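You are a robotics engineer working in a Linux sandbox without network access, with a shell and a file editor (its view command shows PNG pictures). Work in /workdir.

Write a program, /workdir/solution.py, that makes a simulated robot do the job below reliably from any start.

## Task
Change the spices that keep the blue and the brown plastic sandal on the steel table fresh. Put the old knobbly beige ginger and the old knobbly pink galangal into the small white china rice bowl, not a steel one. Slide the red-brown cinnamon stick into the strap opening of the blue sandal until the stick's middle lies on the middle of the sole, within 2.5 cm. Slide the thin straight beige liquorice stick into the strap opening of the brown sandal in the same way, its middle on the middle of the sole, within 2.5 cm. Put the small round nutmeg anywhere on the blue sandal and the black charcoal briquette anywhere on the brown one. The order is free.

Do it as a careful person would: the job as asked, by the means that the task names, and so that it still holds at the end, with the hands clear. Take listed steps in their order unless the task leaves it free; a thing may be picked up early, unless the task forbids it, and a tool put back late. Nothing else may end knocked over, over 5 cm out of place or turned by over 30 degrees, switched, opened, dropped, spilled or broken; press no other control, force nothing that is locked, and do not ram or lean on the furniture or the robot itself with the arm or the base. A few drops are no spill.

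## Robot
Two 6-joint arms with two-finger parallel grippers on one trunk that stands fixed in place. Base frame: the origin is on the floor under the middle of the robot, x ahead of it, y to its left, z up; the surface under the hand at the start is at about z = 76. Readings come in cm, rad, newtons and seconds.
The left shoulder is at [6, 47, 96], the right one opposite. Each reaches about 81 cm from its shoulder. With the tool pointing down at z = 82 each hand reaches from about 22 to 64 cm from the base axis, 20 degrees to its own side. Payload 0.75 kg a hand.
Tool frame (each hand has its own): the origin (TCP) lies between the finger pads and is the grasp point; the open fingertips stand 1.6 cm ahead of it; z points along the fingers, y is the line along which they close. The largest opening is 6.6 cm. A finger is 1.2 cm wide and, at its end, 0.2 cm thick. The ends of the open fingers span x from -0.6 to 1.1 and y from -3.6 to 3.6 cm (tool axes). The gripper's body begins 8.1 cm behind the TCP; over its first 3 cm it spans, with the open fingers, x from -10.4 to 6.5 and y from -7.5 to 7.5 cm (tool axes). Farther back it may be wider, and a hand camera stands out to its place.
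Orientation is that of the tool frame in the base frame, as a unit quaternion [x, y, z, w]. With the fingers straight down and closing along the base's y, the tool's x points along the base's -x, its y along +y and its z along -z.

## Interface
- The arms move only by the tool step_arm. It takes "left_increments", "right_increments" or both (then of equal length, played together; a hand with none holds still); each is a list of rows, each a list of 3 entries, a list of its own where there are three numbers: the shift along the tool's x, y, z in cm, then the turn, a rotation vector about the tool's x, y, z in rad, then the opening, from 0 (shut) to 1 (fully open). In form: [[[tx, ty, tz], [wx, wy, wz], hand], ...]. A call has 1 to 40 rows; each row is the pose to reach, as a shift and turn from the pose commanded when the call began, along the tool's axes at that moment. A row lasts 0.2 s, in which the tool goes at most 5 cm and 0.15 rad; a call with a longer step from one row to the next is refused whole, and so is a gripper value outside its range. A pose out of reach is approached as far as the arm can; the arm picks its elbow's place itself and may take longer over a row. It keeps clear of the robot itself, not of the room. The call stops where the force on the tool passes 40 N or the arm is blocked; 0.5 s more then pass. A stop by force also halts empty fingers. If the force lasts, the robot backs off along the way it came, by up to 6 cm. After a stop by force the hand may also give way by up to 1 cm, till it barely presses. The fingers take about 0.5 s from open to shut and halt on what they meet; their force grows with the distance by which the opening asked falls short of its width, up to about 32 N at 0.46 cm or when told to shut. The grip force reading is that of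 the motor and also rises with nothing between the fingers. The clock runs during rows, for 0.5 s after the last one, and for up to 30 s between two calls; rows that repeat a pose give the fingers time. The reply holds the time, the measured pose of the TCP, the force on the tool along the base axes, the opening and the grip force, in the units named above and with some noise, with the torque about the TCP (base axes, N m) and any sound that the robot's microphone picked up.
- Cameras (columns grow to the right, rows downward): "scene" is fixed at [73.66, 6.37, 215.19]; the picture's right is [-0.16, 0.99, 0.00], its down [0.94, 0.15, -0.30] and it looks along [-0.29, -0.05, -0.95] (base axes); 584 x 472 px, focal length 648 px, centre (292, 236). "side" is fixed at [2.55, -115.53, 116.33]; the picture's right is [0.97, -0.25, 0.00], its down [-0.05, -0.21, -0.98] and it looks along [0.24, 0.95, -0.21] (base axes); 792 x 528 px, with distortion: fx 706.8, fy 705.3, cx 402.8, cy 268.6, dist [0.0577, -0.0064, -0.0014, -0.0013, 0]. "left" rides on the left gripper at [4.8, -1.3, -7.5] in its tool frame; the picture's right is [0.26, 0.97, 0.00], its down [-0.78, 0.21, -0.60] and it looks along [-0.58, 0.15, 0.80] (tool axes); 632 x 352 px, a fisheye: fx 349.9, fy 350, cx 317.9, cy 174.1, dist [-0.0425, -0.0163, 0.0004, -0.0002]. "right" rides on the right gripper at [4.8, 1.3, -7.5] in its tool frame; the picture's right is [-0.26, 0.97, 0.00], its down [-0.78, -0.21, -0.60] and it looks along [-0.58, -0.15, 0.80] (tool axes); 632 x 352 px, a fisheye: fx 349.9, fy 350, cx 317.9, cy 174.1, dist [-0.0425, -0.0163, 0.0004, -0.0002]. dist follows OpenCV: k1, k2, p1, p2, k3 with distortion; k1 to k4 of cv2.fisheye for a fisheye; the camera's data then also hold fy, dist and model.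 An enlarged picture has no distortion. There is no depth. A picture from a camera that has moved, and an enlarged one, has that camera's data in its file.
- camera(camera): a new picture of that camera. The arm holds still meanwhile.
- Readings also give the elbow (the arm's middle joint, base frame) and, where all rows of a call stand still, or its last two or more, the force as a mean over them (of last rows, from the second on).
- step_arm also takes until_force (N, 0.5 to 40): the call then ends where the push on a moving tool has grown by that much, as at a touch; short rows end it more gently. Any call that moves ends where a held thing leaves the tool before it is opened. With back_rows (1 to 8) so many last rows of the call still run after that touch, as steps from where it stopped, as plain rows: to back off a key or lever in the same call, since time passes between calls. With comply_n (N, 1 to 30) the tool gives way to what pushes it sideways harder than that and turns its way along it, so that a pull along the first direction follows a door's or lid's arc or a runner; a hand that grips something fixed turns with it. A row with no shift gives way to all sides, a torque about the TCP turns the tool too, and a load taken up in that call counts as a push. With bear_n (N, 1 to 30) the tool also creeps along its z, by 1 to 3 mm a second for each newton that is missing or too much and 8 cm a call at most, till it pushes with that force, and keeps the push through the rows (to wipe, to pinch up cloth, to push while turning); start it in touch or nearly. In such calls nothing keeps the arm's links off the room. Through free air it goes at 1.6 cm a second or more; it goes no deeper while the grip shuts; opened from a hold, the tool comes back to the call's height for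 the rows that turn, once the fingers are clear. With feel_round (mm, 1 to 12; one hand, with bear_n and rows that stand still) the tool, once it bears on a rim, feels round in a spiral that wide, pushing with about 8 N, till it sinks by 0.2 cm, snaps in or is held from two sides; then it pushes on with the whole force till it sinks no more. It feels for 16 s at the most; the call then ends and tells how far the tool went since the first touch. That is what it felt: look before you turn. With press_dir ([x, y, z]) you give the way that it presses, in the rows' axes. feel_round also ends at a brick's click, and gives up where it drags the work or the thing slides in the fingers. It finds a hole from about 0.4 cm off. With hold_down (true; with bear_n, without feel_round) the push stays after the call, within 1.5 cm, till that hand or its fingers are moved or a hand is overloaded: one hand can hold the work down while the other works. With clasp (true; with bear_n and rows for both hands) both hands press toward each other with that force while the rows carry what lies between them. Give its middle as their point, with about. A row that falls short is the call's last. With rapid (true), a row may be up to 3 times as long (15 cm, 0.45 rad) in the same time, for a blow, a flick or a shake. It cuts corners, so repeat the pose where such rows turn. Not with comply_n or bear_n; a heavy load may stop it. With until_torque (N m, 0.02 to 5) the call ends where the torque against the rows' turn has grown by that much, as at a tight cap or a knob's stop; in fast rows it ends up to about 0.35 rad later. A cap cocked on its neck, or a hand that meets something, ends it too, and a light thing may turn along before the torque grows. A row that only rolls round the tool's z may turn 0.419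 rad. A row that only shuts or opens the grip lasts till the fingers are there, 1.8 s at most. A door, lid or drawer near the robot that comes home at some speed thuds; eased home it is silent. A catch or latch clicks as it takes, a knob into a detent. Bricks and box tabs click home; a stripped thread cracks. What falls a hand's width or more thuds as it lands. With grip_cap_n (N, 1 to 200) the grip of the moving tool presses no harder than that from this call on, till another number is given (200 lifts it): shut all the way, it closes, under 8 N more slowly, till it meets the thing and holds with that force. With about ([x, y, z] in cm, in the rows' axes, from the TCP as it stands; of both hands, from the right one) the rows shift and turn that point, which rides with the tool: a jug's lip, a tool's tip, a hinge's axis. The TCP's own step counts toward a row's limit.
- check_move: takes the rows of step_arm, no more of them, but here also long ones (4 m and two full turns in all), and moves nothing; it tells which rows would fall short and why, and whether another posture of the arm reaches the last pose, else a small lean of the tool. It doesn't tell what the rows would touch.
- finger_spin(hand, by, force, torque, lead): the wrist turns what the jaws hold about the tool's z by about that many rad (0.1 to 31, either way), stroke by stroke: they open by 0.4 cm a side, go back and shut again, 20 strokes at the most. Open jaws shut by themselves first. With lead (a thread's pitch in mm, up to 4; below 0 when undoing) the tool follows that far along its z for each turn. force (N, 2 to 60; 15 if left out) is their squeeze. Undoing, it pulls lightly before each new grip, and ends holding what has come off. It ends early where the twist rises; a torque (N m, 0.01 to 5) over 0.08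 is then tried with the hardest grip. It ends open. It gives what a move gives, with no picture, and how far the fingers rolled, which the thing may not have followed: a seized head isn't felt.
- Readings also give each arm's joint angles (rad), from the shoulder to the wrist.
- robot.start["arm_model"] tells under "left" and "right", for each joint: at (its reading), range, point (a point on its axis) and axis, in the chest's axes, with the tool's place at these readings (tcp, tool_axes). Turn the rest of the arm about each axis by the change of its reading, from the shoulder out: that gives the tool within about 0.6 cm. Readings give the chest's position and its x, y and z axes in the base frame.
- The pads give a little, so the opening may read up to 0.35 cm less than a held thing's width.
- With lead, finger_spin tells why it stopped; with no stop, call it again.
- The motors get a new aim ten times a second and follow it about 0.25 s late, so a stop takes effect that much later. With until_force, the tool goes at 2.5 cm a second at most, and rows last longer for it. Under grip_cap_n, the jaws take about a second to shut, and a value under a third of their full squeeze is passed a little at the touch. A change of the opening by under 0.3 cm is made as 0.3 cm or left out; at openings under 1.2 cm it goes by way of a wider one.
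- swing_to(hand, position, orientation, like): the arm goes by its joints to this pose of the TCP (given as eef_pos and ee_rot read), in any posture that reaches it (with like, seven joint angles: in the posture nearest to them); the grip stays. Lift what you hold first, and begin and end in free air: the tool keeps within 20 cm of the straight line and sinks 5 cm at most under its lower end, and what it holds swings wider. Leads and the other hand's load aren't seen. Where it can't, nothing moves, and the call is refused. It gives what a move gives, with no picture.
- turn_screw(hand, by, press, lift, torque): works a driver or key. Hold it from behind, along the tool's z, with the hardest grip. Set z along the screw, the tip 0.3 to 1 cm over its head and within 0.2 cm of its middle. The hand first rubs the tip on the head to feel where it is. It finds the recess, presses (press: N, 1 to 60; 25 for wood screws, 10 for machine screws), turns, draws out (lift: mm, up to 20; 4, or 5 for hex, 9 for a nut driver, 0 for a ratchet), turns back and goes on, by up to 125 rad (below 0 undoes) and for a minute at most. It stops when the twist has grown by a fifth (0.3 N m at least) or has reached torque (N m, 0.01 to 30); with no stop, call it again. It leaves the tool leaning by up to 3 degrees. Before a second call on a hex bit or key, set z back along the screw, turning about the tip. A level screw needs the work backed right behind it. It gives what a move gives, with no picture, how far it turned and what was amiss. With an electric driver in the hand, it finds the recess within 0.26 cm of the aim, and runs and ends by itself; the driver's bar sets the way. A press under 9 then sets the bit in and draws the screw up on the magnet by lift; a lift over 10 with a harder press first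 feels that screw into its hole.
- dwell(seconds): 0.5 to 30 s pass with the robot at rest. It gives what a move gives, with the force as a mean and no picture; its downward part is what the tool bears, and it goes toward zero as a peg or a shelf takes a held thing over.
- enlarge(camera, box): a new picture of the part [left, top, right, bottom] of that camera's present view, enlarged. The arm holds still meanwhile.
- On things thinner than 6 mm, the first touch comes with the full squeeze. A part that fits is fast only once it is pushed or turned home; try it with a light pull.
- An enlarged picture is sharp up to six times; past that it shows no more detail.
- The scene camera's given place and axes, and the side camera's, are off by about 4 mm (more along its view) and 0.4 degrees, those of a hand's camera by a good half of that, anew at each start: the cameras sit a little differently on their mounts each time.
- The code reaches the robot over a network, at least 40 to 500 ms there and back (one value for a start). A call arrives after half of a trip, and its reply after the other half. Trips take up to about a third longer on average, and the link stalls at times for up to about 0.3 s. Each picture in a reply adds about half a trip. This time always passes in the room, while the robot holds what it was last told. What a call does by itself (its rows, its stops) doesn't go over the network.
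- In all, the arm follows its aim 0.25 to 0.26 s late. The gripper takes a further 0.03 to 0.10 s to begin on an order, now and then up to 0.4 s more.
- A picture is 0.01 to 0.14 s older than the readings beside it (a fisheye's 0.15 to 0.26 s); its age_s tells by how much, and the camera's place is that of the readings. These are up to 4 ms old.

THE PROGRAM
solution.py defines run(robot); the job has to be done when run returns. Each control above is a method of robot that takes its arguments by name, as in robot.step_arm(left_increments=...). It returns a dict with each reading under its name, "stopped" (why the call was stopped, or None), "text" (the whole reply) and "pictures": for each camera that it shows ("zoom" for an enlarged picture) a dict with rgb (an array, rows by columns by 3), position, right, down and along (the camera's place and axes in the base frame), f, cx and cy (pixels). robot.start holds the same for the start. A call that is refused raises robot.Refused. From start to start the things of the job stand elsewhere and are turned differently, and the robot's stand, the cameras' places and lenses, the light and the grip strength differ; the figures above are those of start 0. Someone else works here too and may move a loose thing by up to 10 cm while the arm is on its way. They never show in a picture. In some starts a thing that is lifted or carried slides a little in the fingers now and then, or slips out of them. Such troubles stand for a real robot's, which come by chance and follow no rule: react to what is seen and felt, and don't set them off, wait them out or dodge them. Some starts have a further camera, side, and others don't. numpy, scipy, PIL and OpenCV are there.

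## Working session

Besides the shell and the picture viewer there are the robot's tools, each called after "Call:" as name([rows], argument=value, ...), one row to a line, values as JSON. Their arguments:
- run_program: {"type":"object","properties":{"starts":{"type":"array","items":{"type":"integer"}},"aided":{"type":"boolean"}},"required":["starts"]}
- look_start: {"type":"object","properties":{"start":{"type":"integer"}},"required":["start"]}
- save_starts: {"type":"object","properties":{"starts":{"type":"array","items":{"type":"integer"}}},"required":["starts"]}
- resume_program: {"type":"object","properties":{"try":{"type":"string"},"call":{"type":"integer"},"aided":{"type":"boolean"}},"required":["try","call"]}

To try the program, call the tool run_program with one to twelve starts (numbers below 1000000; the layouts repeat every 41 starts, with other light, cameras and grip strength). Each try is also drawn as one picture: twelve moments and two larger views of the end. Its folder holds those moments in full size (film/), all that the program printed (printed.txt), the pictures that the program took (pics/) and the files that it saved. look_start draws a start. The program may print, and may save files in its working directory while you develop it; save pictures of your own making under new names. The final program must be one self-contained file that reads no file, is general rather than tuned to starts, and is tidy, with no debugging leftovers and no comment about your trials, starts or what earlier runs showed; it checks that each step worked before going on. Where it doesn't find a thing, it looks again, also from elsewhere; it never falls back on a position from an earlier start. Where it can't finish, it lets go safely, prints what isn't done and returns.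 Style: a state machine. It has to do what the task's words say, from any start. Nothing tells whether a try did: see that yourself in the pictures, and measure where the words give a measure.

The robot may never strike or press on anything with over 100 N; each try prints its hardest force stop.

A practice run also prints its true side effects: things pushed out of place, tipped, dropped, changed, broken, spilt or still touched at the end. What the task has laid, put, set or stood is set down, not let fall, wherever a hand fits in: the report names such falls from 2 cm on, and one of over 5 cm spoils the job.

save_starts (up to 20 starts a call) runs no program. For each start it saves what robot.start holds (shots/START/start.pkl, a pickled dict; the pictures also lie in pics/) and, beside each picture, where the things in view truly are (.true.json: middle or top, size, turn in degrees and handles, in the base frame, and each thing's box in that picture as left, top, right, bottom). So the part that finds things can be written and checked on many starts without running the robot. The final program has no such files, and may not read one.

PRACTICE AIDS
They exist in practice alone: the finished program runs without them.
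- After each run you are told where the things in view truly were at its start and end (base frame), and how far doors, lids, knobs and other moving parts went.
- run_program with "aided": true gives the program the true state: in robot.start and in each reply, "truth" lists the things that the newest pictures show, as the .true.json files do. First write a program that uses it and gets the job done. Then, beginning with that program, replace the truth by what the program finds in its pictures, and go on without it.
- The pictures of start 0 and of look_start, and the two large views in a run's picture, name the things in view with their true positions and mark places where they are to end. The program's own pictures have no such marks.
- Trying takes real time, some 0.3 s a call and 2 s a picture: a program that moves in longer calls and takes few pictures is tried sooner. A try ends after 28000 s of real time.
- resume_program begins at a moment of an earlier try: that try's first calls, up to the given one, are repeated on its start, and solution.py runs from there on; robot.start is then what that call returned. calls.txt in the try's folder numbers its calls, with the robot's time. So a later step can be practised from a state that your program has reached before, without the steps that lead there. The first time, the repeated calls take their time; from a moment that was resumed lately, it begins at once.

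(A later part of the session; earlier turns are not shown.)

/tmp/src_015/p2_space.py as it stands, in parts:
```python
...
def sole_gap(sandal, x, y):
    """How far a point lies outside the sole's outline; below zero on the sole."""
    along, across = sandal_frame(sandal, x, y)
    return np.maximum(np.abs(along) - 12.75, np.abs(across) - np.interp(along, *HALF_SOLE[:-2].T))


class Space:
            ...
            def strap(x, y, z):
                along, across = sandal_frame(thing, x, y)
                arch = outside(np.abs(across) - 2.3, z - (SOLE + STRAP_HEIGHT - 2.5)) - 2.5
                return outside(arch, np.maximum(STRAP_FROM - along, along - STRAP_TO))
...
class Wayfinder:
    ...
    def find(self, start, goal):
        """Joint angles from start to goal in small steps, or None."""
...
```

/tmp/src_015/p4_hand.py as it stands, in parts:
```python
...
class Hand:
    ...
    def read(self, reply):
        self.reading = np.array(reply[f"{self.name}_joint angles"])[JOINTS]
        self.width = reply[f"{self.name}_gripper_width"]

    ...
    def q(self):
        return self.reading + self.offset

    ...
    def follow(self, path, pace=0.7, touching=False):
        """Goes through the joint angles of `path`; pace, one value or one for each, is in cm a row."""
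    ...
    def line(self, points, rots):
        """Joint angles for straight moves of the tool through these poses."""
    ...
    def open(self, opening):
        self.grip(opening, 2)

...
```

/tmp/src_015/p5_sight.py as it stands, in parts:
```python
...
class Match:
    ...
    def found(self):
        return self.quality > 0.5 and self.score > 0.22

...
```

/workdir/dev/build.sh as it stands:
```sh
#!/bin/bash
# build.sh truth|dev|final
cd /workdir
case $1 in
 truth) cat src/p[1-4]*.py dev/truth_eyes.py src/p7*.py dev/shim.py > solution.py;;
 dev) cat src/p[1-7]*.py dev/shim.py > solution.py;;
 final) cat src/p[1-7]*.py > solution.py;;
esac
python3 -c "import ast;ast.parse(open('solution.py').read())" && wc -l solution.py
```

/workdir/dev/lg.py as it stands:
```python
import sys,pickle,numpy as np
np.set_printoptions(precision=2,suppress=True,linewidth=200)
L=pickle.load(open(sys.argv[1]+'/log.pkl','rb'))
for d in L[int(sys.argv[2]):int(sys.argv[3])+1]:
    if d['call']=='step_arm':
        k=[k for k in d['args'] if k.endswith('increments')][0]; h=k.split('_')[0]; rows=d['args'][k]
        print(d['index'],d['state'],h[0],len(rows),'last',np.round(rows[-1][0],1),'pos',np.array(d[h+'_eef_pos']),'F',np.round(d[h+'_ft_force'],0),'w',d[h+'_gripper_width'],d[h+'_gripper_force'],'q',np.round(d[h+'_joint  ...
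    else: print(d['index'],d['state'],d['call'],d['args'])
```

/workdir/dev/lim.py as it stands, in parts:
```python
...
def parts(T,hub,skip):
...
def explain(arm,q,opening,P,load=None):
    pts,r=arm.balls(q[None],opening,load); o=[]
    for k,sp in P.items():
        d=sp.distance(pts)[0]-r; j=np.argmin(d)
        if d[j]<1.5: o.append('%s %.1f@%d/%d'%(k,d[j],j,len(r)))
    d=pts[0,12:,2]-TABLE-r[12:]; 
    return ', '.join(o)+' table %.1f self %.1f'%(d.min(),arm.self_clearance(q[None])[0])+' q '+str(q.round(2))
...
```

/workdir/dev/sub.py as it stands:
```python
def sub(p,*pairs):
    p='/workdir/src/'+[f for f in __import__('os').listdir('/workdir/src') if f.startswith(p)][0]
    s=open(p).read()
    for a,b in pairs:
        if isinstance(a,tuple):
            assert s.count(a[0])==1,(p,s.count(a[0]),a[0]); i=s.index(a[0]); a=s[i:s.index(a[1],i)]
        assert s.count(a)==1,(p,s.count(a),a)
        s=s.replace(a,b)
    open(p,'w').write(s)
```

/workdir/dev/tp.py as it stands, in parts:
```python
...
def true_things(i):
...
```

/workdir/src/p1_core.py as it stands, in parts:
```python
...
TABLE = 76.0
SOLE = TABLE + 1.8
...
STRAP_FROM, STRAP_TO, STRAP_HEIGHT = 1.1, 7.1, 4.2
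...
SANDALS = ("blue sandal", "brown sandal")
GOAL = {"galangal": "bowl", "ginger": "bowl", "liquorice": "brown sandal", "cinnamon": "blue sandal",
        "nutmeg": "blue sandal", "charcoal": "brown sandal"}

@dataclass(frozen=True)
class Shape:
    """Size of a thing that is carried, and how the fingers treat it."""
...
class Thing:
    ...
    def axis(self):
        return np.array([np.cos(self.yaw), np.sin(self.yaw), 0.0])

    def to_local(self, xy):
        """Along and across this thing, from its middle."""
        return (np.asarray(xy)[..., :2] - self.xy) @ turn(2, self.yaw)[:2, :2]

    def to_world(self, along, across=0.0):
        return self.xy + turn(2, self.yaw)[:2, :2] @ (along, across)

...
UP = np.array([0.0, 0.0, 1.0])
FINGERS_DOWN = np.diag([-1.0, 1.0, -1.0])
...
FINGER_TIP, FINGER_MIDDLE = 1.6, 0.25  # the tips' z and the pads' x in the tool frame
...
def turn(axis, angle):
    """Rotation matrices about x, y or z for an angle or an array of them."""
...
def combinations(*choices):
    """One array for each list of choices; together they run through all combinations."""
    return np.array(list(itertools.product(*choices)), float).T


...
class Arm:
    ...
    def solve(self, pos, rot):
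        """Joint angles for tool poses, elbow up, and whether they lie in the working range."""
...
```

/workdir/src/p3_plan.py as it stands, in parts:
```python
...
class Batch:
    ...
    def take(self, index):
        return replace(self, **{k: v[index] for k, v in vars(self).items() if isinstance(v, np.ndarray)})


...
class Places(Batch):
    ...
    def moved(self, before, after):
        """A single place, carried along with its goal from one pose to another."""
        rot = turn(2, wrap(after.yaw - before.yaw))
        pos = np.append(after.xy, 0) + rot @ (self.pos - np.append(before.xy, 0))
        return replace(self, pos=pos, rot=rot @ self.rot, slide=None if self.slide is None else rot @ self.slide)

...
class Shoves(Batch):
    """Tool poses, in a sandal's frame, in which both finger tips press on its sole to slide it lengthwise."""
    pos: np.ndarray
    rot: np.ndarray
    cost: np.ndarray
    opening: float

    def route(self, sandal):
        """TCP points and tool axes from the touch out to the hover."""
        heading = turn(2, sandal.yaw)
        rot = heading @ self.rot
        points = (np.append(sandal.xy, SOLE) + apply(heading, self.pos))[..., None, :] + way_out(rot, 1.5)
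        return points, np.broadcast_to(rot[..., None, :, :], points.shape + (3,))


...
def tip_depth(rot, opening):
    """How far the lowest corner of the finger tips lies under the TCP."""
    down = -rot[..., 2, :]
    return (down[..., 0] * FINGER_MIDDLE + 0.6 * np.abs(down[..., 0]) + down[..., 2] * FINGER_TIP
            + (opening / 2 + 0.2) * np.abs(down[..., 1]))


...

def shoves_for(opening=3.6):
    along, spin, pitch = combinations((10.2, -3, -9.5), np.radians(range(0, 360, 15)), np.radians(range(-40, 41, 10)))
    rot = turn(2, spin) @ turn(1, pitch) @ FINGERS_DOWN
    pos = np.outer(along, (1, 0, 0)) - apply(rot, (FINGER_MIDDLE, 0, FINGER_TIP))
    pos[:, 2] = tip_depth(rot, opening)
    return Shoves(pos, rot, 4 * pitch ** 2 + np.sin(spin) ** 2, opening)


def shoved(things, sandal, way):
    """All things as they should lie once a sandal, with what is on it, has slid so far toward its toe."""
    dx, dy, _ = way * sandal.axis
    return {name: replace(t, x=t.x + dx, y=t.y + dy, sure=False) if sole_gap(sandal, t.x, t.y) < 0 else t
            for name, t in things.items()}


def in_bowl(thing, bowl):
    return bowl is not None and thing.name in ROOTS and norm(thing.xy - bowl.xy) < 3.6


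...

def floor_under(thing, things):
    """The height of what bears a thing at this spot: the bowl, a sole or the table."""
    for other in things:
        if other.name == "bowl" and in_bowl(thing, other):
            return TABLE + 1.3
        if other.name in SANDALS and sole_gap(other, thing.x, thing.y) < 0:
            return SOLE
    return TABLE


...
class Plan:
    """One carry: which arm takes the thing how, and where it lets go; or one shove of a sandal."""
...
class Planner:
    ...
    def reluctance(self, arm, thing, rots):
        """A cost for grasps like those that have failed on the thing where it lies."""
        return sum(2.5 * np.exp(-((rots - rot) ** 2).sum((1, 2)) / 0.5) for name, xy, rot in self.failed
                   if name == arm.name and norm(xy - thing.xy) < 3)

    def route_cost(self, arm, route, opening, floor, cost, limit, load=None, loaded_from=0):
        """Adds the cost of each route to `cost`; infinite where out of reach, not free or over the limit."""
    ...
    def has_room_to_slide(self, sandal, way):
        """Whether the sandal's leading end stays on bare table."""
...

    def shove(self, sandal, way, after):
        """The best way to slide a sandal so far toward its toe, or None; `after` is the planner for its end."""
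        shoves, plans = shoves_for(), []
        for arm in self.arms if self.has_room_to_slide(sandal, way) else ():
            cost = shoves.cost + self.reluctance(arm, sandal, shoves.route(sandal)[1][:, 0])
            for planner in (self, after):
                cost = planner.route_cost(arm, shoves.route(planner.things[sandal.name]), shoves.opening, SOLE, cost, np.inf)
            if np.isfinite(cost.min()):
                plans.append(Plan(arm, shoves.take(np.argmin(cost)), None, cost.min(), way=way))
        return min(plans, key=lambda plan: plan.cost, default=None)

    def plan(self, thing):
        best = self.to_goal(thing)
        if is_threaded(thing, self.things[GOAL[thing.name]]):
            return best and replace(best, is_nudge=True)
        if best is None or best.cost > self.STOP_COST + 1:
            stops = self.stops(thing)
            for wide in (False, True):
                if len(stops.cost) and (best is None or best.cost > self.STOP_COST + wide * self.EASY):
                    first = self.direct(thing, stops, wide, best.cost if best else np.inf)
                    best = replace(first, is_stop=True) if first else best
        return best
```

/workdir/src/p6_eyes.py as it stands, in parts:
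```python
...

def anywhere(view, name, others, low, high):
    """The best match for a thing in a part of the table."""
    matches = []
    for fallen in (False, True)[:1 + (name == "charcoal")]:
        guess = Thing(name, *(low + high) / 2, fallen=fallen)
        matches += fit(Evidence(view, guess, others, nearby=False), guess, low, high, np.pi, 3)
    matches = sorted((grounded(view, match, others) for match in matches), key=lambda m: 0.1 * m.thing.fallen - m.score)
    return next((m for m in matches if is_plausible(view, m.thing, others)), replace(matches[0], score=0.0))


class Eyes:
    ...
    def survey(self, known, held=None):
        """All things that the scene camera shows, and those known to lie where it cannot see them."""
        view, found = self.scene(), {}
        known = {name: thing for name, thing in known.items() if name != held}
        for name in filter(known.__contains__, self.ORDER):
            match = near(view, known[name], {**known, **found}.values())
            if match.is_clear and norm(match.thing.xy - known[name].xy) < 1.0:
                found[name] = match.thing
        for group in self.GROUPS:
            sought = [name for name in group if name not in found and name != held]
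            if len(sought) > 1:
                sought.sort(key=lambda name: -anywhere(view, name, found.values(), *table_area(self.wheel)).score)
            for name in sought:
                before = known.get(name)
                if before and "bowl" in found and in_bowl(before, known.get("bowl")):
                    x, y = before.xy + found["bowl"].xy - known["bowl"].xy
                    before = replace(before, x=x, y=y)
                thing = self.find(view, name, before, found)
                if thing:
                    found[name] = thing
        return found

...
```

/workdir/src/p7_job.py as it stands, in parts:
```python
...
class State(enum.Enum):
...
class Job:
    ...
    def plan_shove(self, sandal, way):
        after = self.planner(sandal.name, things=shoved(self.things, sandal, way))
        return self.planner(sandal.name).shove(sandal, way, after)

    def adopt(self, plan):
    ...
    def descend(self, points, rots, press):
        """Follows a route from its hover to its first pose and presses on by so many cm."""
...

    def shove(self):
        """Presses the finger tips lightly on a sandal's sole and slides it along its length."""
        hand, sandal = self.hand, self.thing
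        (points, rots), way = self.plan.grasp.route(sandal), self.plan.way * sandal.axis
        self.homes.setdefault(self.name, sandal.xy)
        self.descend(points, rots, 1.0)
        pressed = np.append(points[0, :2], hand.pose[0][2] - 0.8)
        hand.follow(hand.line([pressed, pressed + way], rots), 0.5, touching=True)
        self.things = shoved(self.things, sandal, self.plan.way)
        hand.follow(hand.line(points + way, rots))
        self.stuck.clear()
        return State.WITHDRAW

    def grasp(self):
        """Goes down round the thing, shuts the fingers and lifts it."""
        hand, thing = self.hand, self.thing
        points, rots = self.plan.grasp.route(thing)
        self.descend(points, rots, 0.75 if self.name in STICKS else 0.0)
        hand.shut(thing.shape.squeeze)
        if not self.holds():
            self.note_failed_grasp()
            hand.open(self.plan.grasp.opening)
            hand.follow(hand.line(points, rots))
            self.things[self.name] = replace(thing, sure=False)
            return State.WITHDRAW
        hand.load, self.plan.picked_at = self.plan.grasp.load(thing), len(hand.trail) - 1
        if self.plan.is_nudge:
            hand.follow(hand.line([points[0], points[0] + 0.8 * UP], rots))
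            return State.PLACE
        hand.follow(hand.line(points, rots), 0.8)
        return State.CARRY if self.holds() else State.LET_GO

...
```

```bash
cd /workdir; python dev/sm.py runs/015_start9 | cut -c1-1500; sed -n 5,22p runs/015_start9/states.txt; python dev/lg.py runs/015_start9 19 40 | cut -c1-200
```

```text
015_start9 scals | 21 gal:MAKE_REACHABLE REACHaiSHOVEs | 37 gal:MAKE_REACHABLE REACHaiSHOVEs | 58 gal:MAKE_REACHABLE REACHaiSHOVEs | 78 gal:MAKE_REACHABLE REACHaiSHOVEs | 95 gal:MAKE_REACHABLE REACHaiSHOVEs | 112 gal:MAKE_REACHABLE REACHaiSHOVEs | 130 gal:MAKE_REACHABLE REACHaiSHOVEs | 149 gal:MAKE_REACHABLE REACHaiSHOVEs | 169 gin:r5.7* aigckps | 194 gin:l1.7 aigckRELOCckps | 225 liq:r8.4 aigckps | 255 bro:sandal0.5 aiSHOVEs | 273 liq:MAKE_REACHABLE REACHaiSHOVEs | 293 bro:sandal0.5 aiSHOVEs | 313 liq:MAKE_REACHABLE REACHaiSHOVEs | 333 bro:sandal0.5 aiSHOVEs | 353 liq:MAKE_REACHABLE REACHaiSHOVEs | 371 bro:sandal0.5 aiSHOVEs | 393 cin:r0.3 aigckps | 424 nut:r0.0 aigckps | 450 cha:l7.8 aigckps | 477 cha:FINISHED 
    moved:  [51 SHOVE bro gal 0.9] [51 SHOVE bro bro 0.9] [89 SHOVE bro gal 0.5] [89 SHOVE bro bro 0.9] [106 SHOVE bro gal 0.6] [124 SHOVE bro bro 2.2] [162 SHOVE bro gal 0.7] [162 SHOVE bro bro 0.6] [267 SHOVE bro gal 1.1] [267 SHOVE bro liq 1.1] [267 SHOVE bro bro 1.1] [307 SHOVE bro gal 1.0] [307 SHOVE bro liq 1.0] [307 SHOVE bro bro 0.7] [326 SHOVE bro gal 2.2] [326 SHOVE bro liq 2.1] [326 SHOVE bro bro 2.1] [347 SHOVE bro gal 1.6] [347 SHOVE bro liq 1.5] [347 SHOVE bro bro 1.6] [388 SHOVE bro gal 0.6] [388 SHOVE bro bro 0.6]
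    sticks [[-0.9, -0.5], [-0.4, 0.4]] belief [[-0.3, -0.9], [-0.2, 0.4]] on sole [-3.7, -3.2] bowl [32.6, 0.5]
21 t57 cpu2.2 CHOOSE->MAKE_REACHABLE galangal r [ 23.9 -43.1 102.9] w6.60
21 t57 cpu0.8 MAKE_REACHABLE->APPROACH brown sandal l [ 24.   43.  102.8] w6.60
23 t72 cpu0.1 APPROACH->AIM brown sandal l [44.7  1.4 85.1] w3.60
25 t72 cpu1.0 AIM->SHOVE brown sandal l [44.7  1.4 85.1] w3.60
32 t94 cpu0.1 SHOVE->WITHDRAW brown sandal l [34.4 -0.2 85.4] w3.60
35 t106 cpu0.1 WITHDRAW->SURVEY brown sandal l [ 24.1  42.9 103. ] w3.60
37 t106 cpu1.3 SURVEY->CHOOSE brown sandal l [ 24.1  42.9 103. ] w3.60
37 t106 cpu2.2 CHOOSE->MAKE_REACHABLE galangal l [ 24.1  42.9 103. ] w3.60
37 t106 cpu0.8 MAKE_REACHABLE->APPROACH brown sandal l [ 24.1  42.9 103. ] w3.60
41 t125 cpu0.1 APPROACH->AIM brown sandal l [44.2  1.4 85.4] w3.60
43 t125 cpu1.0 AIM->SHOVE brown sandal l [44.2  1.4 85.4] w3.60
52 t149 cpu0.1 SHOVE->WITHDRAW brown sandal l [34.3  0.5 85.2] w3.60
55 t161 cpu0.1 WITHDRAW->SURVEY brown sandal l [ 24.2  42.9 103.3] w3.60
58 t161 cpu1.3 SURVEY->CHOOSE brown sandal l [ 24.2  42.9 103.3] w3.60
58 t161 cpu2.2 CHOOSE->MAKE_REACHABLE galangal l [ 24.2  42.9 103.3] w3.60
58 t161 cpu0.8 MAKE_REACHABLE->APPROACH brown sandal l [ 24.2  42.9 103.3] w3.60
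60 t178 cpu0.1 APPROACH->AIM brown sandal l [43.6  1.3 85.1] w3.60
62 t178 cpu1.1 AIM->SHOVE brown sandal l [43.6  1.3 85.1] w3.60
19 CALIBRATE r 21 last [12.8  8.9 -5.1] pos [ 23.96 -43.38 103.11] F [10.  3.  4.] w 6.6 0.0 q [ 0.22 -0.58  2.19 -0.02  1.54  1.25] 
20 SURVEY camera {'camera': 'scene'}
21 SURVEY enlarge {'camera': 'scene', 'box': [224, 238, 418, 395]}
22 APPROACH l 23 last [  8.8 -24.7 -19.1] pos [ 40.66  22.67 121.85] F [ -9.   9. -12.] w 3.6 0.0 q [ 0.76 -0.04  1.19 -0.31  1.47 -0.56] 
23 APPROACH l 23 last [-11.3 -22.1  34.8] pos [44.87  0.85 85.18] F [-12.  15.   2.] w 3.6 0.0 q [ 0.96  0.87  0.93 -0.32  1.15 -2.06] 
24 AIM camera {'camera': 'left'}
25 AIM camera {'camera': 'scene'}
26 SHOVE l 11 last [-1.2  0.2  5.4] pos [45.84  0.33 80.07] F [ 2. -3.  5.] w 3.6 0.1 q [ 0.96  1.    0.86 -0.34  1.11 -2.  ] 
27 SHOVE l 3 last [0.  0.3 0. ] pos [45.84  0.37 79.81] F [-12.  16.   3.] w 3.6 0.0 q [ 0.96  1.01  0.85 -0.33  1.11 -2.  ] 
28 SHOVE l 3 last [-0.3  0.3  0.1] pos [45.9   0.03 79.66] F [-15.  22.   2.] w 3.6 0.1 q [ 0.96  1.02  0.83 -0.33  1.11 -2.  ] 
29 SHOVE l 3 last [ 0.6 -0.3 -0.4] pos [45.95  0.09 79.66] F [ 2. -3.  2.] w 3.6 0.1 q [ 0.96  1.02  0.83 -0.34  1.11 -2.  ] 
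30 SHOVE l 4 last [ 0.7  0.5 -1.4] pos [45.96  0.14 79.75] F [-0.  2. -5.] w 3.6 0.0 q [ 0.96  1.02  0.83 -0.34  1.12 -2.  ] 
31 SHOVE l 34 last [-9.4  0.4 -3.2] pos [36.22 -0.63 79.15] F [ 11. -21.  -7.] w 3.6 0.1 q [ 1.12  0.85  1.19 -0.39  0.99 -1.77] 
32 SHOVE l 13 last [ 0.8  0.3 -6.7] pos [34.58 -0.82 85.51] F [ 5. -8. -7.] w 3.6 0.1 q [ 1.15  0.73  1.18 -0.36  1.11 -1.8 ] 
33 WITHDRAW l 23 last [ 13.2 -20.5 -23.5] pos [ 38.06  20.26 112.64] F [ 10. -12.   6.] w 3.6 0.1 q [ 0.86  0.01  1.4  -0.35  1.45 -0.22] 
34 WITHDRAW l 22 last [27.1 -3.5  3.7] pos [ 24.49  42.49 103.06] F [ 2. -2.  6.] w 3.6 0.0 q [ 0.24 -0.57  2.19 -0.    1.51  1.26] 
35 WITHDRAW swing_to {'hand': 'left', 'position': [24.613702624025226, 42.52511889232476, 103.47630660559977], 'like': [0.23813533684935592, -0.5800526710944045, 0.0, 2.1815107263091975, -0.0021174707
36 SURVEY camera {'camera': 'scene'}
37 SURVEY enlarge {'camera': 'scene', 'box': [215, 211, 409, 368]}
38 APPROACH l 24 last [ 22.1 -21.4  -2.4] pos [ 31.2   12.76 105.76] F [-9. 12. -5.] w 3.6 0.0 q [ 0.93  0.13  1.42  0.01  1.45 -0.48] 
39 APPROACH l 23 last [-10.7  10.2  22.7] pos [44.6   0.93 85.15] F [-14.  20.   0.] w 3.6 0.1 q [ 0.97  0.86  0.95 -0.32  1.14 -2.05] 
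40 APPROACH l 4 last [ 0.4  0.2 -1.9] pos [44.25  1.03 84.92] F [ 15. -22.  -2.] w 3.6 0.0 q [ 0.97  0.86  0.95 -0.32  1.15 -2.04] 
```

```bash
cd /workdir; python - <<'E'
exec(open('/workdir/dev/sub.py').read())
sub('p3',
('''    """Tool poses, in a sandal's frame, in which both finger tips press on its sole to slide it lengthwise."""
    pos: np.ndarray
    rot: np.ndarray
    cost: np.ndarray
    opening: float

    def route(self, sandal):
        """TCP points and tool axes from the touch out to the hover."""
''','''    """Tool poses, in a sandal's frame, with the fingers a gap before the edge of the strap on which they will push."""
    pos: np.ndarray
    rot: np.ndarray
    opening: np.ndarray
    cost: np.ndarray
    GAP = 1.1

    def route(self, sandal):
        """TCP points and tool axes from before the strap out to the hover."""
'''),
(('def shoves_for(','def shoved('),'''def shoves_for(way):
    """The poses from which a sandal is slid so far toward its toe.  Open fingers side by side keep it straight."""
    sign, (edge, top) = np.sign(way), (STRAP_FROM, STRAP_HEIGHT) if way > 0 else (STRAP_TO, 0.8 * STRAP_HEIGHT)
    spin, pitch, opening, height = combinations(range(0, 360, 15), range(-56, 57, 7), (1.3, 4.0), (1.0, 1.8))
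    rot = turn(2, np.radians(spin)) @ turn(1, np.radians(pitch)) @ FINGERS_DOWN
    back = (top - height - tip_depth(rot, opening)) / -rot[:, 2, 2]  # how far behind the TCP the edge meets the fingers
    girth = (1.1 + 0.36 * back) * np.abs(rot[:, 0, 0]) + (opening / 2 + 0.9 + 0.35 * back) * np.abs(rot[:, 0, 1])
    pos = np.outer(edge - sign * (girth + Shoves.GAP), (1, 0, 0)) + top * UP + back[:, None] * rot[..., 2]
    cost = 6 * np.maximum(-sign * rot[:, 0, 2], 0) ** 2 + 1.5 * (opening < 2) + 0.5 * height
    return Shoves(pos - FINGER_MIDDLE * rot[..., 0], rot, opening, cost).take((opening < 2) | (spin % 180 == 0))


'''),
('''    return {name: replace(t, x=t.x + dx, y=t.y + dy, sure=False) if sole_gap(sandal, t.x, t.y) < 0 else t
            for name, t in things.items()}
''','''    return {name: replace(t, x=t.x + dx, y=t.y + dy, sure=False) if name == sandal.name or bearer_of(t, [sandal]) else t
            for name, t in things.items()}
'''),
(('def floor_under(','@dataclass\nclass Plan:'),'''def bearer_of(thing, things):
    """The bowl or the sandal on which a small thing lies, or None."""
    for other in things if thing.name in GOAL else ():
        if other.name == "bowl" and in_bowl(thing, other) or other.name in SANDALS and sole_gap(other, thing.x, thing.y) < 0:
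            return other
    return None


def floor_under(thing, things):
    """The height of what bears a thing at this spot: the bowl, a sole or the table."""
    bearer = bearer_of(thing, things)
    return TABLE if bearer is None else TABLE + 1.3 if bearer.name == "bowl" else SOLE


'''),
(('    def shove(self, sandal, way, after):','    def plan(self, thing):'),'''    def shove(self, sandal, way, later):
        """The best plan to slide a sandal so far toward its toe, or None; `later` are planners for points on its way."""
        shoves, plans = shoves_for(way), []
        for arm in self.arms if self.has_room_to_slide(sandal, way) else ():
            cost = shoves.cost + self.reluctance(arm, sandal, shoves.route(sandal)[1][:, 0])
            for planner in (self, *later):
                cost = planner.route_cost(arm, shoves.route(planner.things[sandal.name]), shoves.opening, SOLE, cost, np.inf)
            if np.isfinite(cost.min()):
                plans.append(Plan(arm, shoves.take(np.argmin(cost)), None, cost.min(), way=way))
        return min(plans, key=lambda plan: plan.cost, default=None)

'''))
sub('p6',
('''                before = known.get(name)
                if before and "bowl" in found and in_bowl(before, known.get("bowl")):
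                    x, y = before.xy + found["bowl"].xy - known["bowl"].xy
                    before = replace(before, x=x, y=y)
                thing = self.find(view, name, before, found)
''','''                thing = self.find(view, name, name in known and carried_along(known[name], known, found), found)
'''),
('''def anywhere(view''','''def carried_along(thing, before, after):
    """A thing where it should lie now that the bowl or the sandal that bears it may have moved."""
    bearer = bearer_of(thing, before.values())
    if bearer is None or bearer.name not in after:
        return thing
    x, y = after[bearer.name].to_world(*bearer.to_local(thing.xy))
    return replace(thing, x=x, y=y, yaw=thing.yaw + after[bearer.name].yaw - bearer.yaw)


def anywhere(view'''))
sub('p7',
('''        after = self.planner(sandal.name, things=shoved(self.things, sandal, way))
        return self.planner(sandal.name).shove(sandal, way, after)
''','''        later = [self.planner(sandal.name, things=shoved(self.things, sandal, share * way)) for share in (0.5, 1)]
        return self.planner(sandal.name).shove(sandal, way, later)
'''),
(('    def shove(self):','    def grasp(self):'),'''    def shove(self):
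        """Slides a sandal along its length by pushing on the edge of its strap."""
        hand, sandal, way = self.hand, self.thing, self.plan.way
        points, rots = self.plan.grasp.route(sandal)
        self.homes.setdefault(self.name, sandal.xy)
        self.descend(points, rots, 0.0)
        end = points[0] + (way + np.sign(way) * Shoves.GAP) * sandal.axis
        hand.follow(hand.line([points[0], end], rots), 0.5, touching=True)
        self.things = shoved(self.things, sandal, way)
        hand.follow(hand.line(*self.plan.grasp.route(self.thing)))
        self.stuck.clear()
        return State.WITHDRAW

'''))
E
dev/build.sh dev; cat > /tmp/d9.py <<'E'
import sys; sys.path.insert(0,'/workdir/dev')
from ex import *
for i,name,sgn in ((9,'brown sandal',1),(16,'blue sandal',1),(6,'brown sandal',1),(12,'brown sandal',1),(14,'blue sandal',1),(26,'brown sandal',1)):
  T0,hub=true_things(i); s=T0[name]
  for T,way in ((T0,-np.sign(s.axis[0])*9.5),(T0,-np.sign(s.axis[0])*7),(shoved(T0,s,-np.sign(s.axis[0])*7),np.sign(s.axis[0])*7)):
    t=time.time(); pls=[planner(i,'x',[],shoved(T,T[name],k*way))[0] for k in(0,.5,1)]
    P=pls[0].shove(T[name],way,pls[1:])
    if not P: print(i,way,None,pls[0].has_room_to_slide(T[name],way)); continue
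    pts,rots=P.grasp.route(T[name]); q=P.arm.solve(pts,rots)[0]
    print(i,way,P.arm.name,'%.1f'%P.cost,'pos',P.grasp.pos,'z',P.grasp.rot[:,2],'open',P.grasp.opening,explain(P.arm,q[0],P.grasp.opening,parts(T,hub,[])))
E
python /tmp/d9.py
```

```text
2263 solution.py
9 9.5 right 21.5 pos [-2.59 -0.54  3.73] z [-0.47 -0.47 -0.74] open 1.3 galangal 0.7@3/56, brown sandal 0.1@18/56 table 5.3 self 5.7 q [ 0.72  1.17  0.6   0.13  0.65 -0.18]
9 7.0 right 21.4 pos [-2.59 -0.54  3.73] z [-0.47 -0.47 -0.74] open 1.3 galangal 0.7@3/56, brown sandal 0.1@18/56 table 5.3 self 5.7 q [ 0.72  1.17  0.6   0.13  0.65 -0.18]
9 -7.0 left 4.0 pos [10.19  0.03  2.53] z [-0.31  0.18 -0.93] open 1.3 brown sandal 1.2@15/56 table 5.1 self 5.7 q [ 1.01  0.75  1.33 -0.27  0.75 -2.44]
16 9.5 right 10.5 pos [-2.2  -0.6   3.74] z [-0.15 -0.55 -0.82] open 1.3 ginger 0.8@3/56, blue sandal 0.5@14/56 table 5.6 self 5.7 q [ 0.37  1.05  0.78  0.51  0.89 -0.97]
16 7.0 right 10.5 pos [-2.2  -0.6   3.74] z [-0.15 -0.55 -0.82] open 1.3 ginger 0.8@3/56, blue sandal 0.5@14/56 table 5.6 self 5.7 q [ 0.37  1.05  0.78  0.51  0.89 -0.97]
16 -7.0 right 3.9 pos [9.59 0.   2.58] z [-0.24  0.   -0.97] open 4.0 blue sandal 1.0@15/56 table 5.3 self 5.7 q [ 0.78  0.73  1.35 -0.25  0.94 -2.01]
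6 9.5 left 8.6 pos [-2.3   0.    2.89] z [-0.36  0.   -0.93] open 4.0 press rods0 1.0@33/56, brown sandal 0.6@14/56 table 5.3 self 5.7 q [ 0.61  1.04  0.76 -0.26  1.07  0.77]
6 7.0 left 8.7 pos [-2.3   0.    2.89] z [-0.36  0.   -0.93] open 4.0 press rods0 1.0@33/56, brown sandal 0.6@14/56 table 5.3 self 5.7 q [ 0.61  1.04  0.76 -0.26  1.07  0.77]
6 -7.0 left 3.7 pos [10.26 -0.14  2.46] z [-0.33 -0.33 -0.88] open 1.3 brown sandal 1.2@14/56 table 4.8 self 5.7 q [ 0.95  0.75  1.38 -0.52  1.18 -1.1 ]
12 9.5 left 13.9 pos [-1.8   0.02  3.33] z [-0.35  0.09 -0.93] open 1.3 press rods0 0.6@34/56, galangal 1.1@3/56, brown sandal 0.4@12/56 table 5.9 self 5.5 q [ 0.59  1.09  0.64 -0.22  1.11 -2.5 ]
12 7.0 left 13.9 pos [-1.8   0.02  3.33] z [-0.35  0.09 -0.93] open 1.3 press rods0 0.6@34/56, galangal 1.1@3/56, brown sandal 0.4@12/56 table 5.9 self 5.5 q [ 0.59  1.09  0.64 -0.22  1.11 -2.5 ]
12 -7.0 left 3.9 pos [9.59 0.   2.58] z [-0.24  0.   -0.97] open 4.0 brown sandal 1.0@15/56 table 5.3 self 5.7 q [ 0.85  0.74  1.32 -0.26  0.98 -1.91]
14 9.5 None False
14 7.0 None False
14 -7.0 right 3.9 pos [9.09 0.   2.82] z [-0.24  0.   -0.97] open 4.0 nutmeg 1.0@3/56, blue sandal 1.0@9/56 table 5.4 self 5.7 q [ 0.88  0.77  1.27 -0.25  0.99  1.18]
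26 9.5 None False
26 7.0 right 4.0 pos [-1.86 -0.74  3.73] z [ 0.17 -0.65 -0.74] open 1.3 galangal 1.3@11/56, brown sandal 1.2@8/56 table 5.3 self 5.7 q [ 0.5   0.99  0.96  0.78  1.25 -1.79]
26 -7.0 right 3.9 pos [9.59 0.   2.58] z [-0.24  0.   -0.97] open 4.0 brown sandal 1.0@15/56 table 5.3 self 5.7 q [ 1.03  0.45  1.88 -0.3   0.67 -2.07]
```

```bash
cd /workdir; python - <<'E'
exec(open('/workdir/dev/sub.py').read())
sub('p3',
('''    opening: np.ndarray
    cost: np.ndarray
    GAP = 1.1
''','''    opening: np.ndarray
    gap: np.ndarray
    cost: np.ndarray
'''),
('''    spin, pitch, opening, height = combinations(range(0, 360, 15), range(-56, 57, 7), (1.3, 4.0), (1.0, 1.8))
''','''    spin, pitch, opening, height, gap = combinations(range(0, 360, 10), range(-56, 57, 4), (1.3, 4.0), (1.0, 1.7, 2.3),
                                                     (1.1, 1.8, 2.5))
'''),
('(girth + Shoves.GAP)','(girth + gap)'),
('+ 1.5 * (opening < 2) + 0.5 * height','+ 1.5 * (opening < 2) + 0.5 * height ** 2'),
('rot, opening, cost).take((opening','rot, opening, gap, cost).take((opening'))
sub('p7',('Shoves.GAP','self.plan.grasp.gap'))
E
dev/build.sh dev; sed -i "s/'open',P.grasp.opening/'open',P.grasp.opening,'gap',P.grasp.gap,'%.1fs'%(time.time()-t)/" /tmp/d9.py; python /tmp/d9.py | grep -v "^[0-9]* -\?7"
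```

```text
2264 solution.py
9 9.5 right 16.8 pos [-3.35 -0.21  4.22] z [-0.53 -0.45 -0.72] open 1.3 gap 2.5 0.2s galangal 0.6@3/56, brown sandal 0.6@18/56 table 5.8 self 5.7 q [ 0.73  1.15  0.63  0.02  0.59 -0.03]
16 9.5 right 8.2 pos [-2.51 -0.33  4.22] z [-0.12 -0.68 -0.72] open 1.3 gap 1.8 0.2s ginger 0.9@3/56, blue sandal 0.9@18/56 table 5.8 self 5.7 q [ 0.32  1.04  0.87  0.78  0.85 -1.28]
6 9.5 left 4.0 pos [-3.21  0.    3.63] z [-0.47  0.   -0.88] open 4.0 gap 2.5 0.2s press rods0 1.3@33/56, galangal 1.3@0/56, brown sandal 1.3@18/56 table 5.8 self 5.7 q [ 0.62  0.99  0.87 -0.38  0.93  0.86]
12 9.5 left 7.0 pos [-3.23  0.    3.64] z [-0.53  0.   -0.85] open 4.0 gap 2.5 0.2s galangal 1.2@0/56, brown sandal 1.1@18/56 table 5.6 self 5.7 q [ 0.64  1.1   0.66 -0.49  1.05  1.06]
14 9.5 None False
26 9.5 None False
```

Call:
run_program(starts=[9], aided=true)

```text
start 9: the program ran to its end; ended at 713 s after 281 calls; force stops 6, the hardest at 40 N; side effects: none; picture: runs/016_start9/film.png
truly, at the start (base frame, cm): ginger piece middle [47.3, -22.3, 78.8], turned -171.0 degrees; green-flowered rice bowl middle [34.0, 18.3, 78.8], turned 168.0 degrees; galangal piece middle [64.0, 2.3, 78.9], turned 3.0 degrees; cinnamon piece middle [36.2, -32.4, 76.5], turned -180.0 degrees; plastic sandal middle [54.4, -21.2, 79.0], turned 9.0 degrees; liquorice piece middle [31.1, -11.5, 76.5], turned 180.0 degrees; plastic sandal middle [56.8, 1.6, 79.0], turned -177.0 degrees; nutmeg middle [30.7, -18.1, 76.9], turned 73.0 degrees; charcoal briquette middle [54.6, 11.6, 80.5], turned -41.0 degrees; sugar cane press wheel middle [61.4, 15.0, 103.4], turned to 0.0 degrees (shut 0.0, open 360.0); sugar cane press upper roller middle [61.4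, 28.0, 105.5], turned to 0.0 degrees (shut 0.0, open 360.0); ice shaver spiked plate middle [58.4, -44.0, 106.5], turned to 0.0 degrees (shut 0.0, open 360.0); sugar cane press lower roller middle [61.4, 28.0, 96.8], turned to -0.0 degrees (shut 0.0, open 360.0); glass mug middle [51.6, 28.0, 82.2], turned -180.0 degrees; ice shaver clamp middle [58.4, -44.0, 119.4], slid to 0.0 (shut 0.0, open 8.5)
truly, at the end (base frame, cm): ginger piece middle [34.1, 18.4, 78.2], turned 25.0 degrees; green-flowered rice bowl middle [34.0, 18.3, 78.8], turned 168.0 degrees; galangal piece middle [64.4, 3.6, 78.9], turned 3.0 degrees; cinnamon piece middle [54.3, -21.1, 78.3], turned 9.0 degrees; plastic sandal middle [54.4, -21.2, 79.0], turned 9.0 degrees; liquorice piece middle [56.2, 3.1, 78.3], turned -175.0 degrees; plastic sandal middle [55.6, 3.1, 79.0], turned -168.0 degrees; nutmeg middle [46.5, -22.2, 78.7], turned 70.0 degrees; charcoal briquette middle [46.6, 0.3, 82.3], turned -73.0 degrees; ice shaver spiked plate middle [58.4, -44.0, 106.5], turned to 0.0 degrees (shut 0.0, open 360.0); ice shaver clamp middle [58.4, -44.0, 119.4], slid to 0.0 (shut 0.0, open 8.5); glass mug middle [51.6, 28.0, 82.2], turned -180.0 degrees; ice shaver wheel middle [58.4, -57.4, 116.0], turned to 0.0 degrees (shut 0.0, open 360.0); green-flowered soup bowl middle [56.9, -44.0, 81.1], turned 90.0 degrees; sugar cane press upper roller middle [61.4, 28.0, 105.5], turned to 0.0 degrees (shut 0.0, open 360.0); sugar cane press lower roller middle [61.4, 28.0, 96.8], turned to -0.0 degrees (shut 0.0, open 360.0)
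truly, parts that move: sugar cane press wheel turns from 0 (shut) to 360 (open) degrees: 0 at the start, 0 to 0 on the way, 0 at the end; sugar cane press upper roller turns from 0 (shut) to 360 (open) degrees: 0 at the start, 0 to 0 on the way, 0 at the end; ice shaver spiked plate turns from 0 (shut) to 360 (open) degrees: 0 at the start, 0 to 0 on the way, 0 at the end; sugar cane press lower roller turns from 0 (shut) to 360 (open) degrees: -0 at the start, -0 to -0 on the way, -0 at the end; ice shaver clamp slides from 0 (shut) to 85 (open) mm: 0 at the start, 0 to 0 on the way, 0 at the end; ice shaver wheel turns from 0 (shut) to 360 (open) degrees: 0 at the start, 0 to 0 on the way, 0 at the end
not done: galangal
```

```bash
cd /workdir; python dev/sm.py runs/016_start9 | cut -c1-1500; sed -n 5,34p runs/016_start9/states.txt; python dev/lg.py runs/016_start9 21 42 | cut -c1-200
```

```text
016_start9 scals | 21 gal:MAKE_REACHABLE REACHais | 28 gal:MAKE_REACHABLE REACHais | 35 gal:MAKE_REACHABLE REACHais | 42 gal:MAKE_REACHABLE REACHais | 49 gal:MAKE_REACHABLE REACHais | 56 gal:MAKE_REACHABLE REACHais | 63 gal:MAKE_REACHABLE REACHaiSHOVEs | 82 gal:l9.8 aigs | 99 gin:r5.7* aigckps | 128 gin:l1.7 aigckps | 152 liq:l8.1 aigckps | 181 bro:sandal0.5 aiSHOVEs | 197 cin:r0.3 aigckps | 227 nut:r0.0 aigckps | 255 cha:l7.8 aigckps | 281 cha:FINISHED 
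    moved:  [77 SHOVE bro gal 6.7] [77 SHOVE bro bro 6.6] [93 GRASP gal bro 0.6] [94 GRASP gal bro 0.7] [191 SHOVE bro gal 6.5] [191 SHOVE bro liq 6.8] [191 SHOVE bro bro 6.4]
    sticks [[-0.6, 0.1], [-0.1, 0.1]] belief [[-0.6, 0.1], [0.0, 0.2]] on sole [-3.6, -3.4] bowl [33.8, 0.1]
21 t58 cpu2.0 CHOOSE->MAKE_REACHABLE galangal r [ 23.9 -43.  102.9] w6.60
21 t58 cpu0.8 MAKE_REACHABLE->APPROACH brown sandal r [ 23.9 -43.  102.9] w6.60
22 t68 cpu0.1 APPROACH->AIM brown sandal r [57.7 -0.4 86.5] w1.29
24 t68 cpu0.4 AIM->WITHDRAW brown sandal r [57.8 -0.3 86.7] w1.29
26 t76 cpu0.1 WITHDRAW->SURVEY brown sandal r [ 23.9 -42.9 102.8] w1.29
28 t76 cpu0.6 SURVEY->CHOOSE brown sandal r [ 23.9 -42.9 102.8] w1.29
28 t76 cpu2.0 CHOOSE->MAKE_REACHABLE galangal r [ 23.9 -42.9 102.8] w1.29
28 t76 cpu0.9 MAKE_REACHABLE->APPROACH brown sandal r [ 23.9 -42.9 102.8] w1.29
29 t85 cpu0.1 APPROACH->AIM brown sandal r [57.8 -0.3 87. ] w1.29
31 t85 cpu0.4 AIM->WITHDRAW brown sandal r [57.8 -0.3 87. ] w1.29
33 t94 cpu0.1 WITHDRAW->SURVEY brown sandal r [ 23.9 -43.  102.9] w1.29
35 t94 cpu0.9 SURVEY->CHOOSE brown sandal r [ 23.9 -43.  102.9] w1.29
35 t94 cpu2.3 CHOOSE->MAKE_REACHABLE galangal r [ 23.9 -43.  102.9] w1.29
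35 t94 cpu0.9 MAKE_REACHABLE->APPROACH brown sandal r [ 23.9 -43.  102.9] w1.29
36 t104 cpu0.1 APPROACH->AIM brown sandal r [57.6 -0.2 86.7] w1.29
38 t104 cpu0.4 AIM->WITHDRAW brown sandal r [57.6 -0.2 86.8] w1.29
40 t112 cpu0.1 WITHDRAW->SURVEY brown sandal r [ 23.7 -42.6 103. ] w1.29
42 t112 cpu0.8 SURVEY->CHOOSE brown sandal r [ 23.7 -42.6 103. ] w1.29
42 t112 cpu2.2 CHOOSE->MAKE_REACHABLE galangal r [ 23.7 -42.6 103. ] w1.29
42 t112 cpu2.6 MAKE_REACHABLE->APPROACH brown sandal l [ 24.   43.  102.8] w6.60
43 t125 cpu0.2 APPROACH->AIM brown sandal l [56.5  2.1 86.5] w1.29
45 t125 cpu0.5 AIM->WITHDRAW brown sandal l [56.8  2.9 86.8] w1.29
47 t135 cpu0.2 WITHDRAW->SURVEY brown sandal l [ 24.   43.1 102.7] w1.29
49 t135 cpu0.8 SURVEY->CHOOSE brown sandal l [ 24.   43.1 102.7] w1.29
49 t135 cpu2.4 CHOOSE->MAKE_REACHABLE galangal l [ 24.   43.1 102.7] w1.29
49 t135 cpu2.8 MAKE_REACHABLE->APPROACH brown sandal l [ 24.   43.1 102.7] w1.29
50 t149 cpu0.3 APPROACH->AIM brown sandal l [56.4  2.2 86.8] w1.29
52 t149 cpu0.5 AIM->WITHDRAW brown sandal l [56.4  2.2 86.8] w1.29
54 t159 cpu0.2 WITHDRAW->SURVEY brown sandal l [ 24.1  43.  102.8] w1.29
56 t159 cpu0.7 SURVEY->CHOOSE brown sandal l [ 24.1  43.  102.8] w1.29
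21 SURVEY enlarge {'camera': 'scene', 'box': [224, 238, 418, 395]}
22 APPROACH r 24 last [19.6 51.6 15.5] pos [57.76 -0.22 86.65] F [6. 3. 5.] w 1.29 0.1 q [ 0.7   0.92  0.92  0.24  0.57 -0.4 ] 
23 AIM camera {'camera': 'right'}
24 AIM camera {'camera': 'scene'}
25 WITHDRAW r 25 last [ 28.7   1.1 -49.6] pos [ 23.89 -43.28 102.79] F [12.  4.  5.] w 1.29 0.0 q [ 0.23 -0.58  2.2  -0.02  1.53  1.25] 
26 WITHDRAW swing_to {'hand': 'right', 'position': [23.938316780195024, -43.12909161696575, 103.10839221724046], 'like': [0.2283725773287969, -0.5910688272747504, 0.0, 2.2003718661178704, -0.014571730
27 SURVEY camera {'camera': 'scene'}
28 SURVEY enlarge {'camera': 'scene', 'box': [223, 238, 417, 395]}
29 APPROACH r 23 last [18.9 51.4 15.7] pos [57.74 -0.21 86.81] F [6. 4. 6.] w 1.29 0.0 q [ 0.7   0.91  0.94  0.26  0.56 -0.42] 
30 AIM camera {'camera': 'right'}
31 AIM camera {'camera': 'scene'}
32 WITHDRAW r 25 last [ 28.3   1.  -49.8] pos [ 23.93 -43.38 102.88] F [11.  4.  5.] w 1.29 0.1 q [ 0.22 -0.58  2.2  -0.02  1.53  1.24] 
33 WITHDRAW swing_to {'hand': 'right', 'position': [23.980225997994975, -43.19100024658146, 103.18142635202585], 'like': [0.2238479204430671, -0.5905200343652972, 0.0, 2.19759881847641, -0.01390102528
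34 SURVEY camera {'camera': 'scene'}
35 SURVEY enlarge {'camera': 'scene', 'box': [224, 238, 418, 395]}
36 APPROACH r 23 last [19.3 51.2 15.9] pos [57.63 -0.15 86.69] F [5. 4. 7.] w 1.29 0.0 q [ 0.7   0.91  0.95  0.26  0.55 -0.42] 
37 AIM camera {'camera': 'right'}
38 AIM camera {'camera': 'scene'}
39 WITHDRAW r 25 last [ 28.2   0.9 -49.8] pos [ 23.79 -43.02 103.01] F [12.  4.  4.] w 1.29 0.1 q [ 0.24 -0.58  2.2  -0.02  1.54  1.25] 
40 WITHDRAW swing_to {'hand': 'right', 'position': [23.84008139006882, -42.91921567735846, 103.3173070671255], 'like': [0.2344044458984318, -0.5922320562735415, 0.0, 2.194059876097651, -0.008739639491
41 SURVEY camera {'camera': 'scene'}
42 SURVEY enlarge {'camera': 'scene', 'box': [224, 238, 418, 395]}
```

```bash
cd /workdir; wc -l src/*; ls runs | tail -20
```

```text
   245 src/p1_core.py
   277 src/p2_space.py
   403 src/p3_plan.py
   185 src/p4_hand.py
   365 src/p5_sight.py
   297 src/p6_eyes.py
   430 src/p7_job.py
  2202 total
011_start3
011_start5
012_start12
012_start14
012_start26
012_start6
013_start10
013_start13
013_start18
013_start19
013_start7
013_start8
014_start16
014_start20
014_start21
014_start22
014_start23
014_start24
015_start9
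016_start9
```

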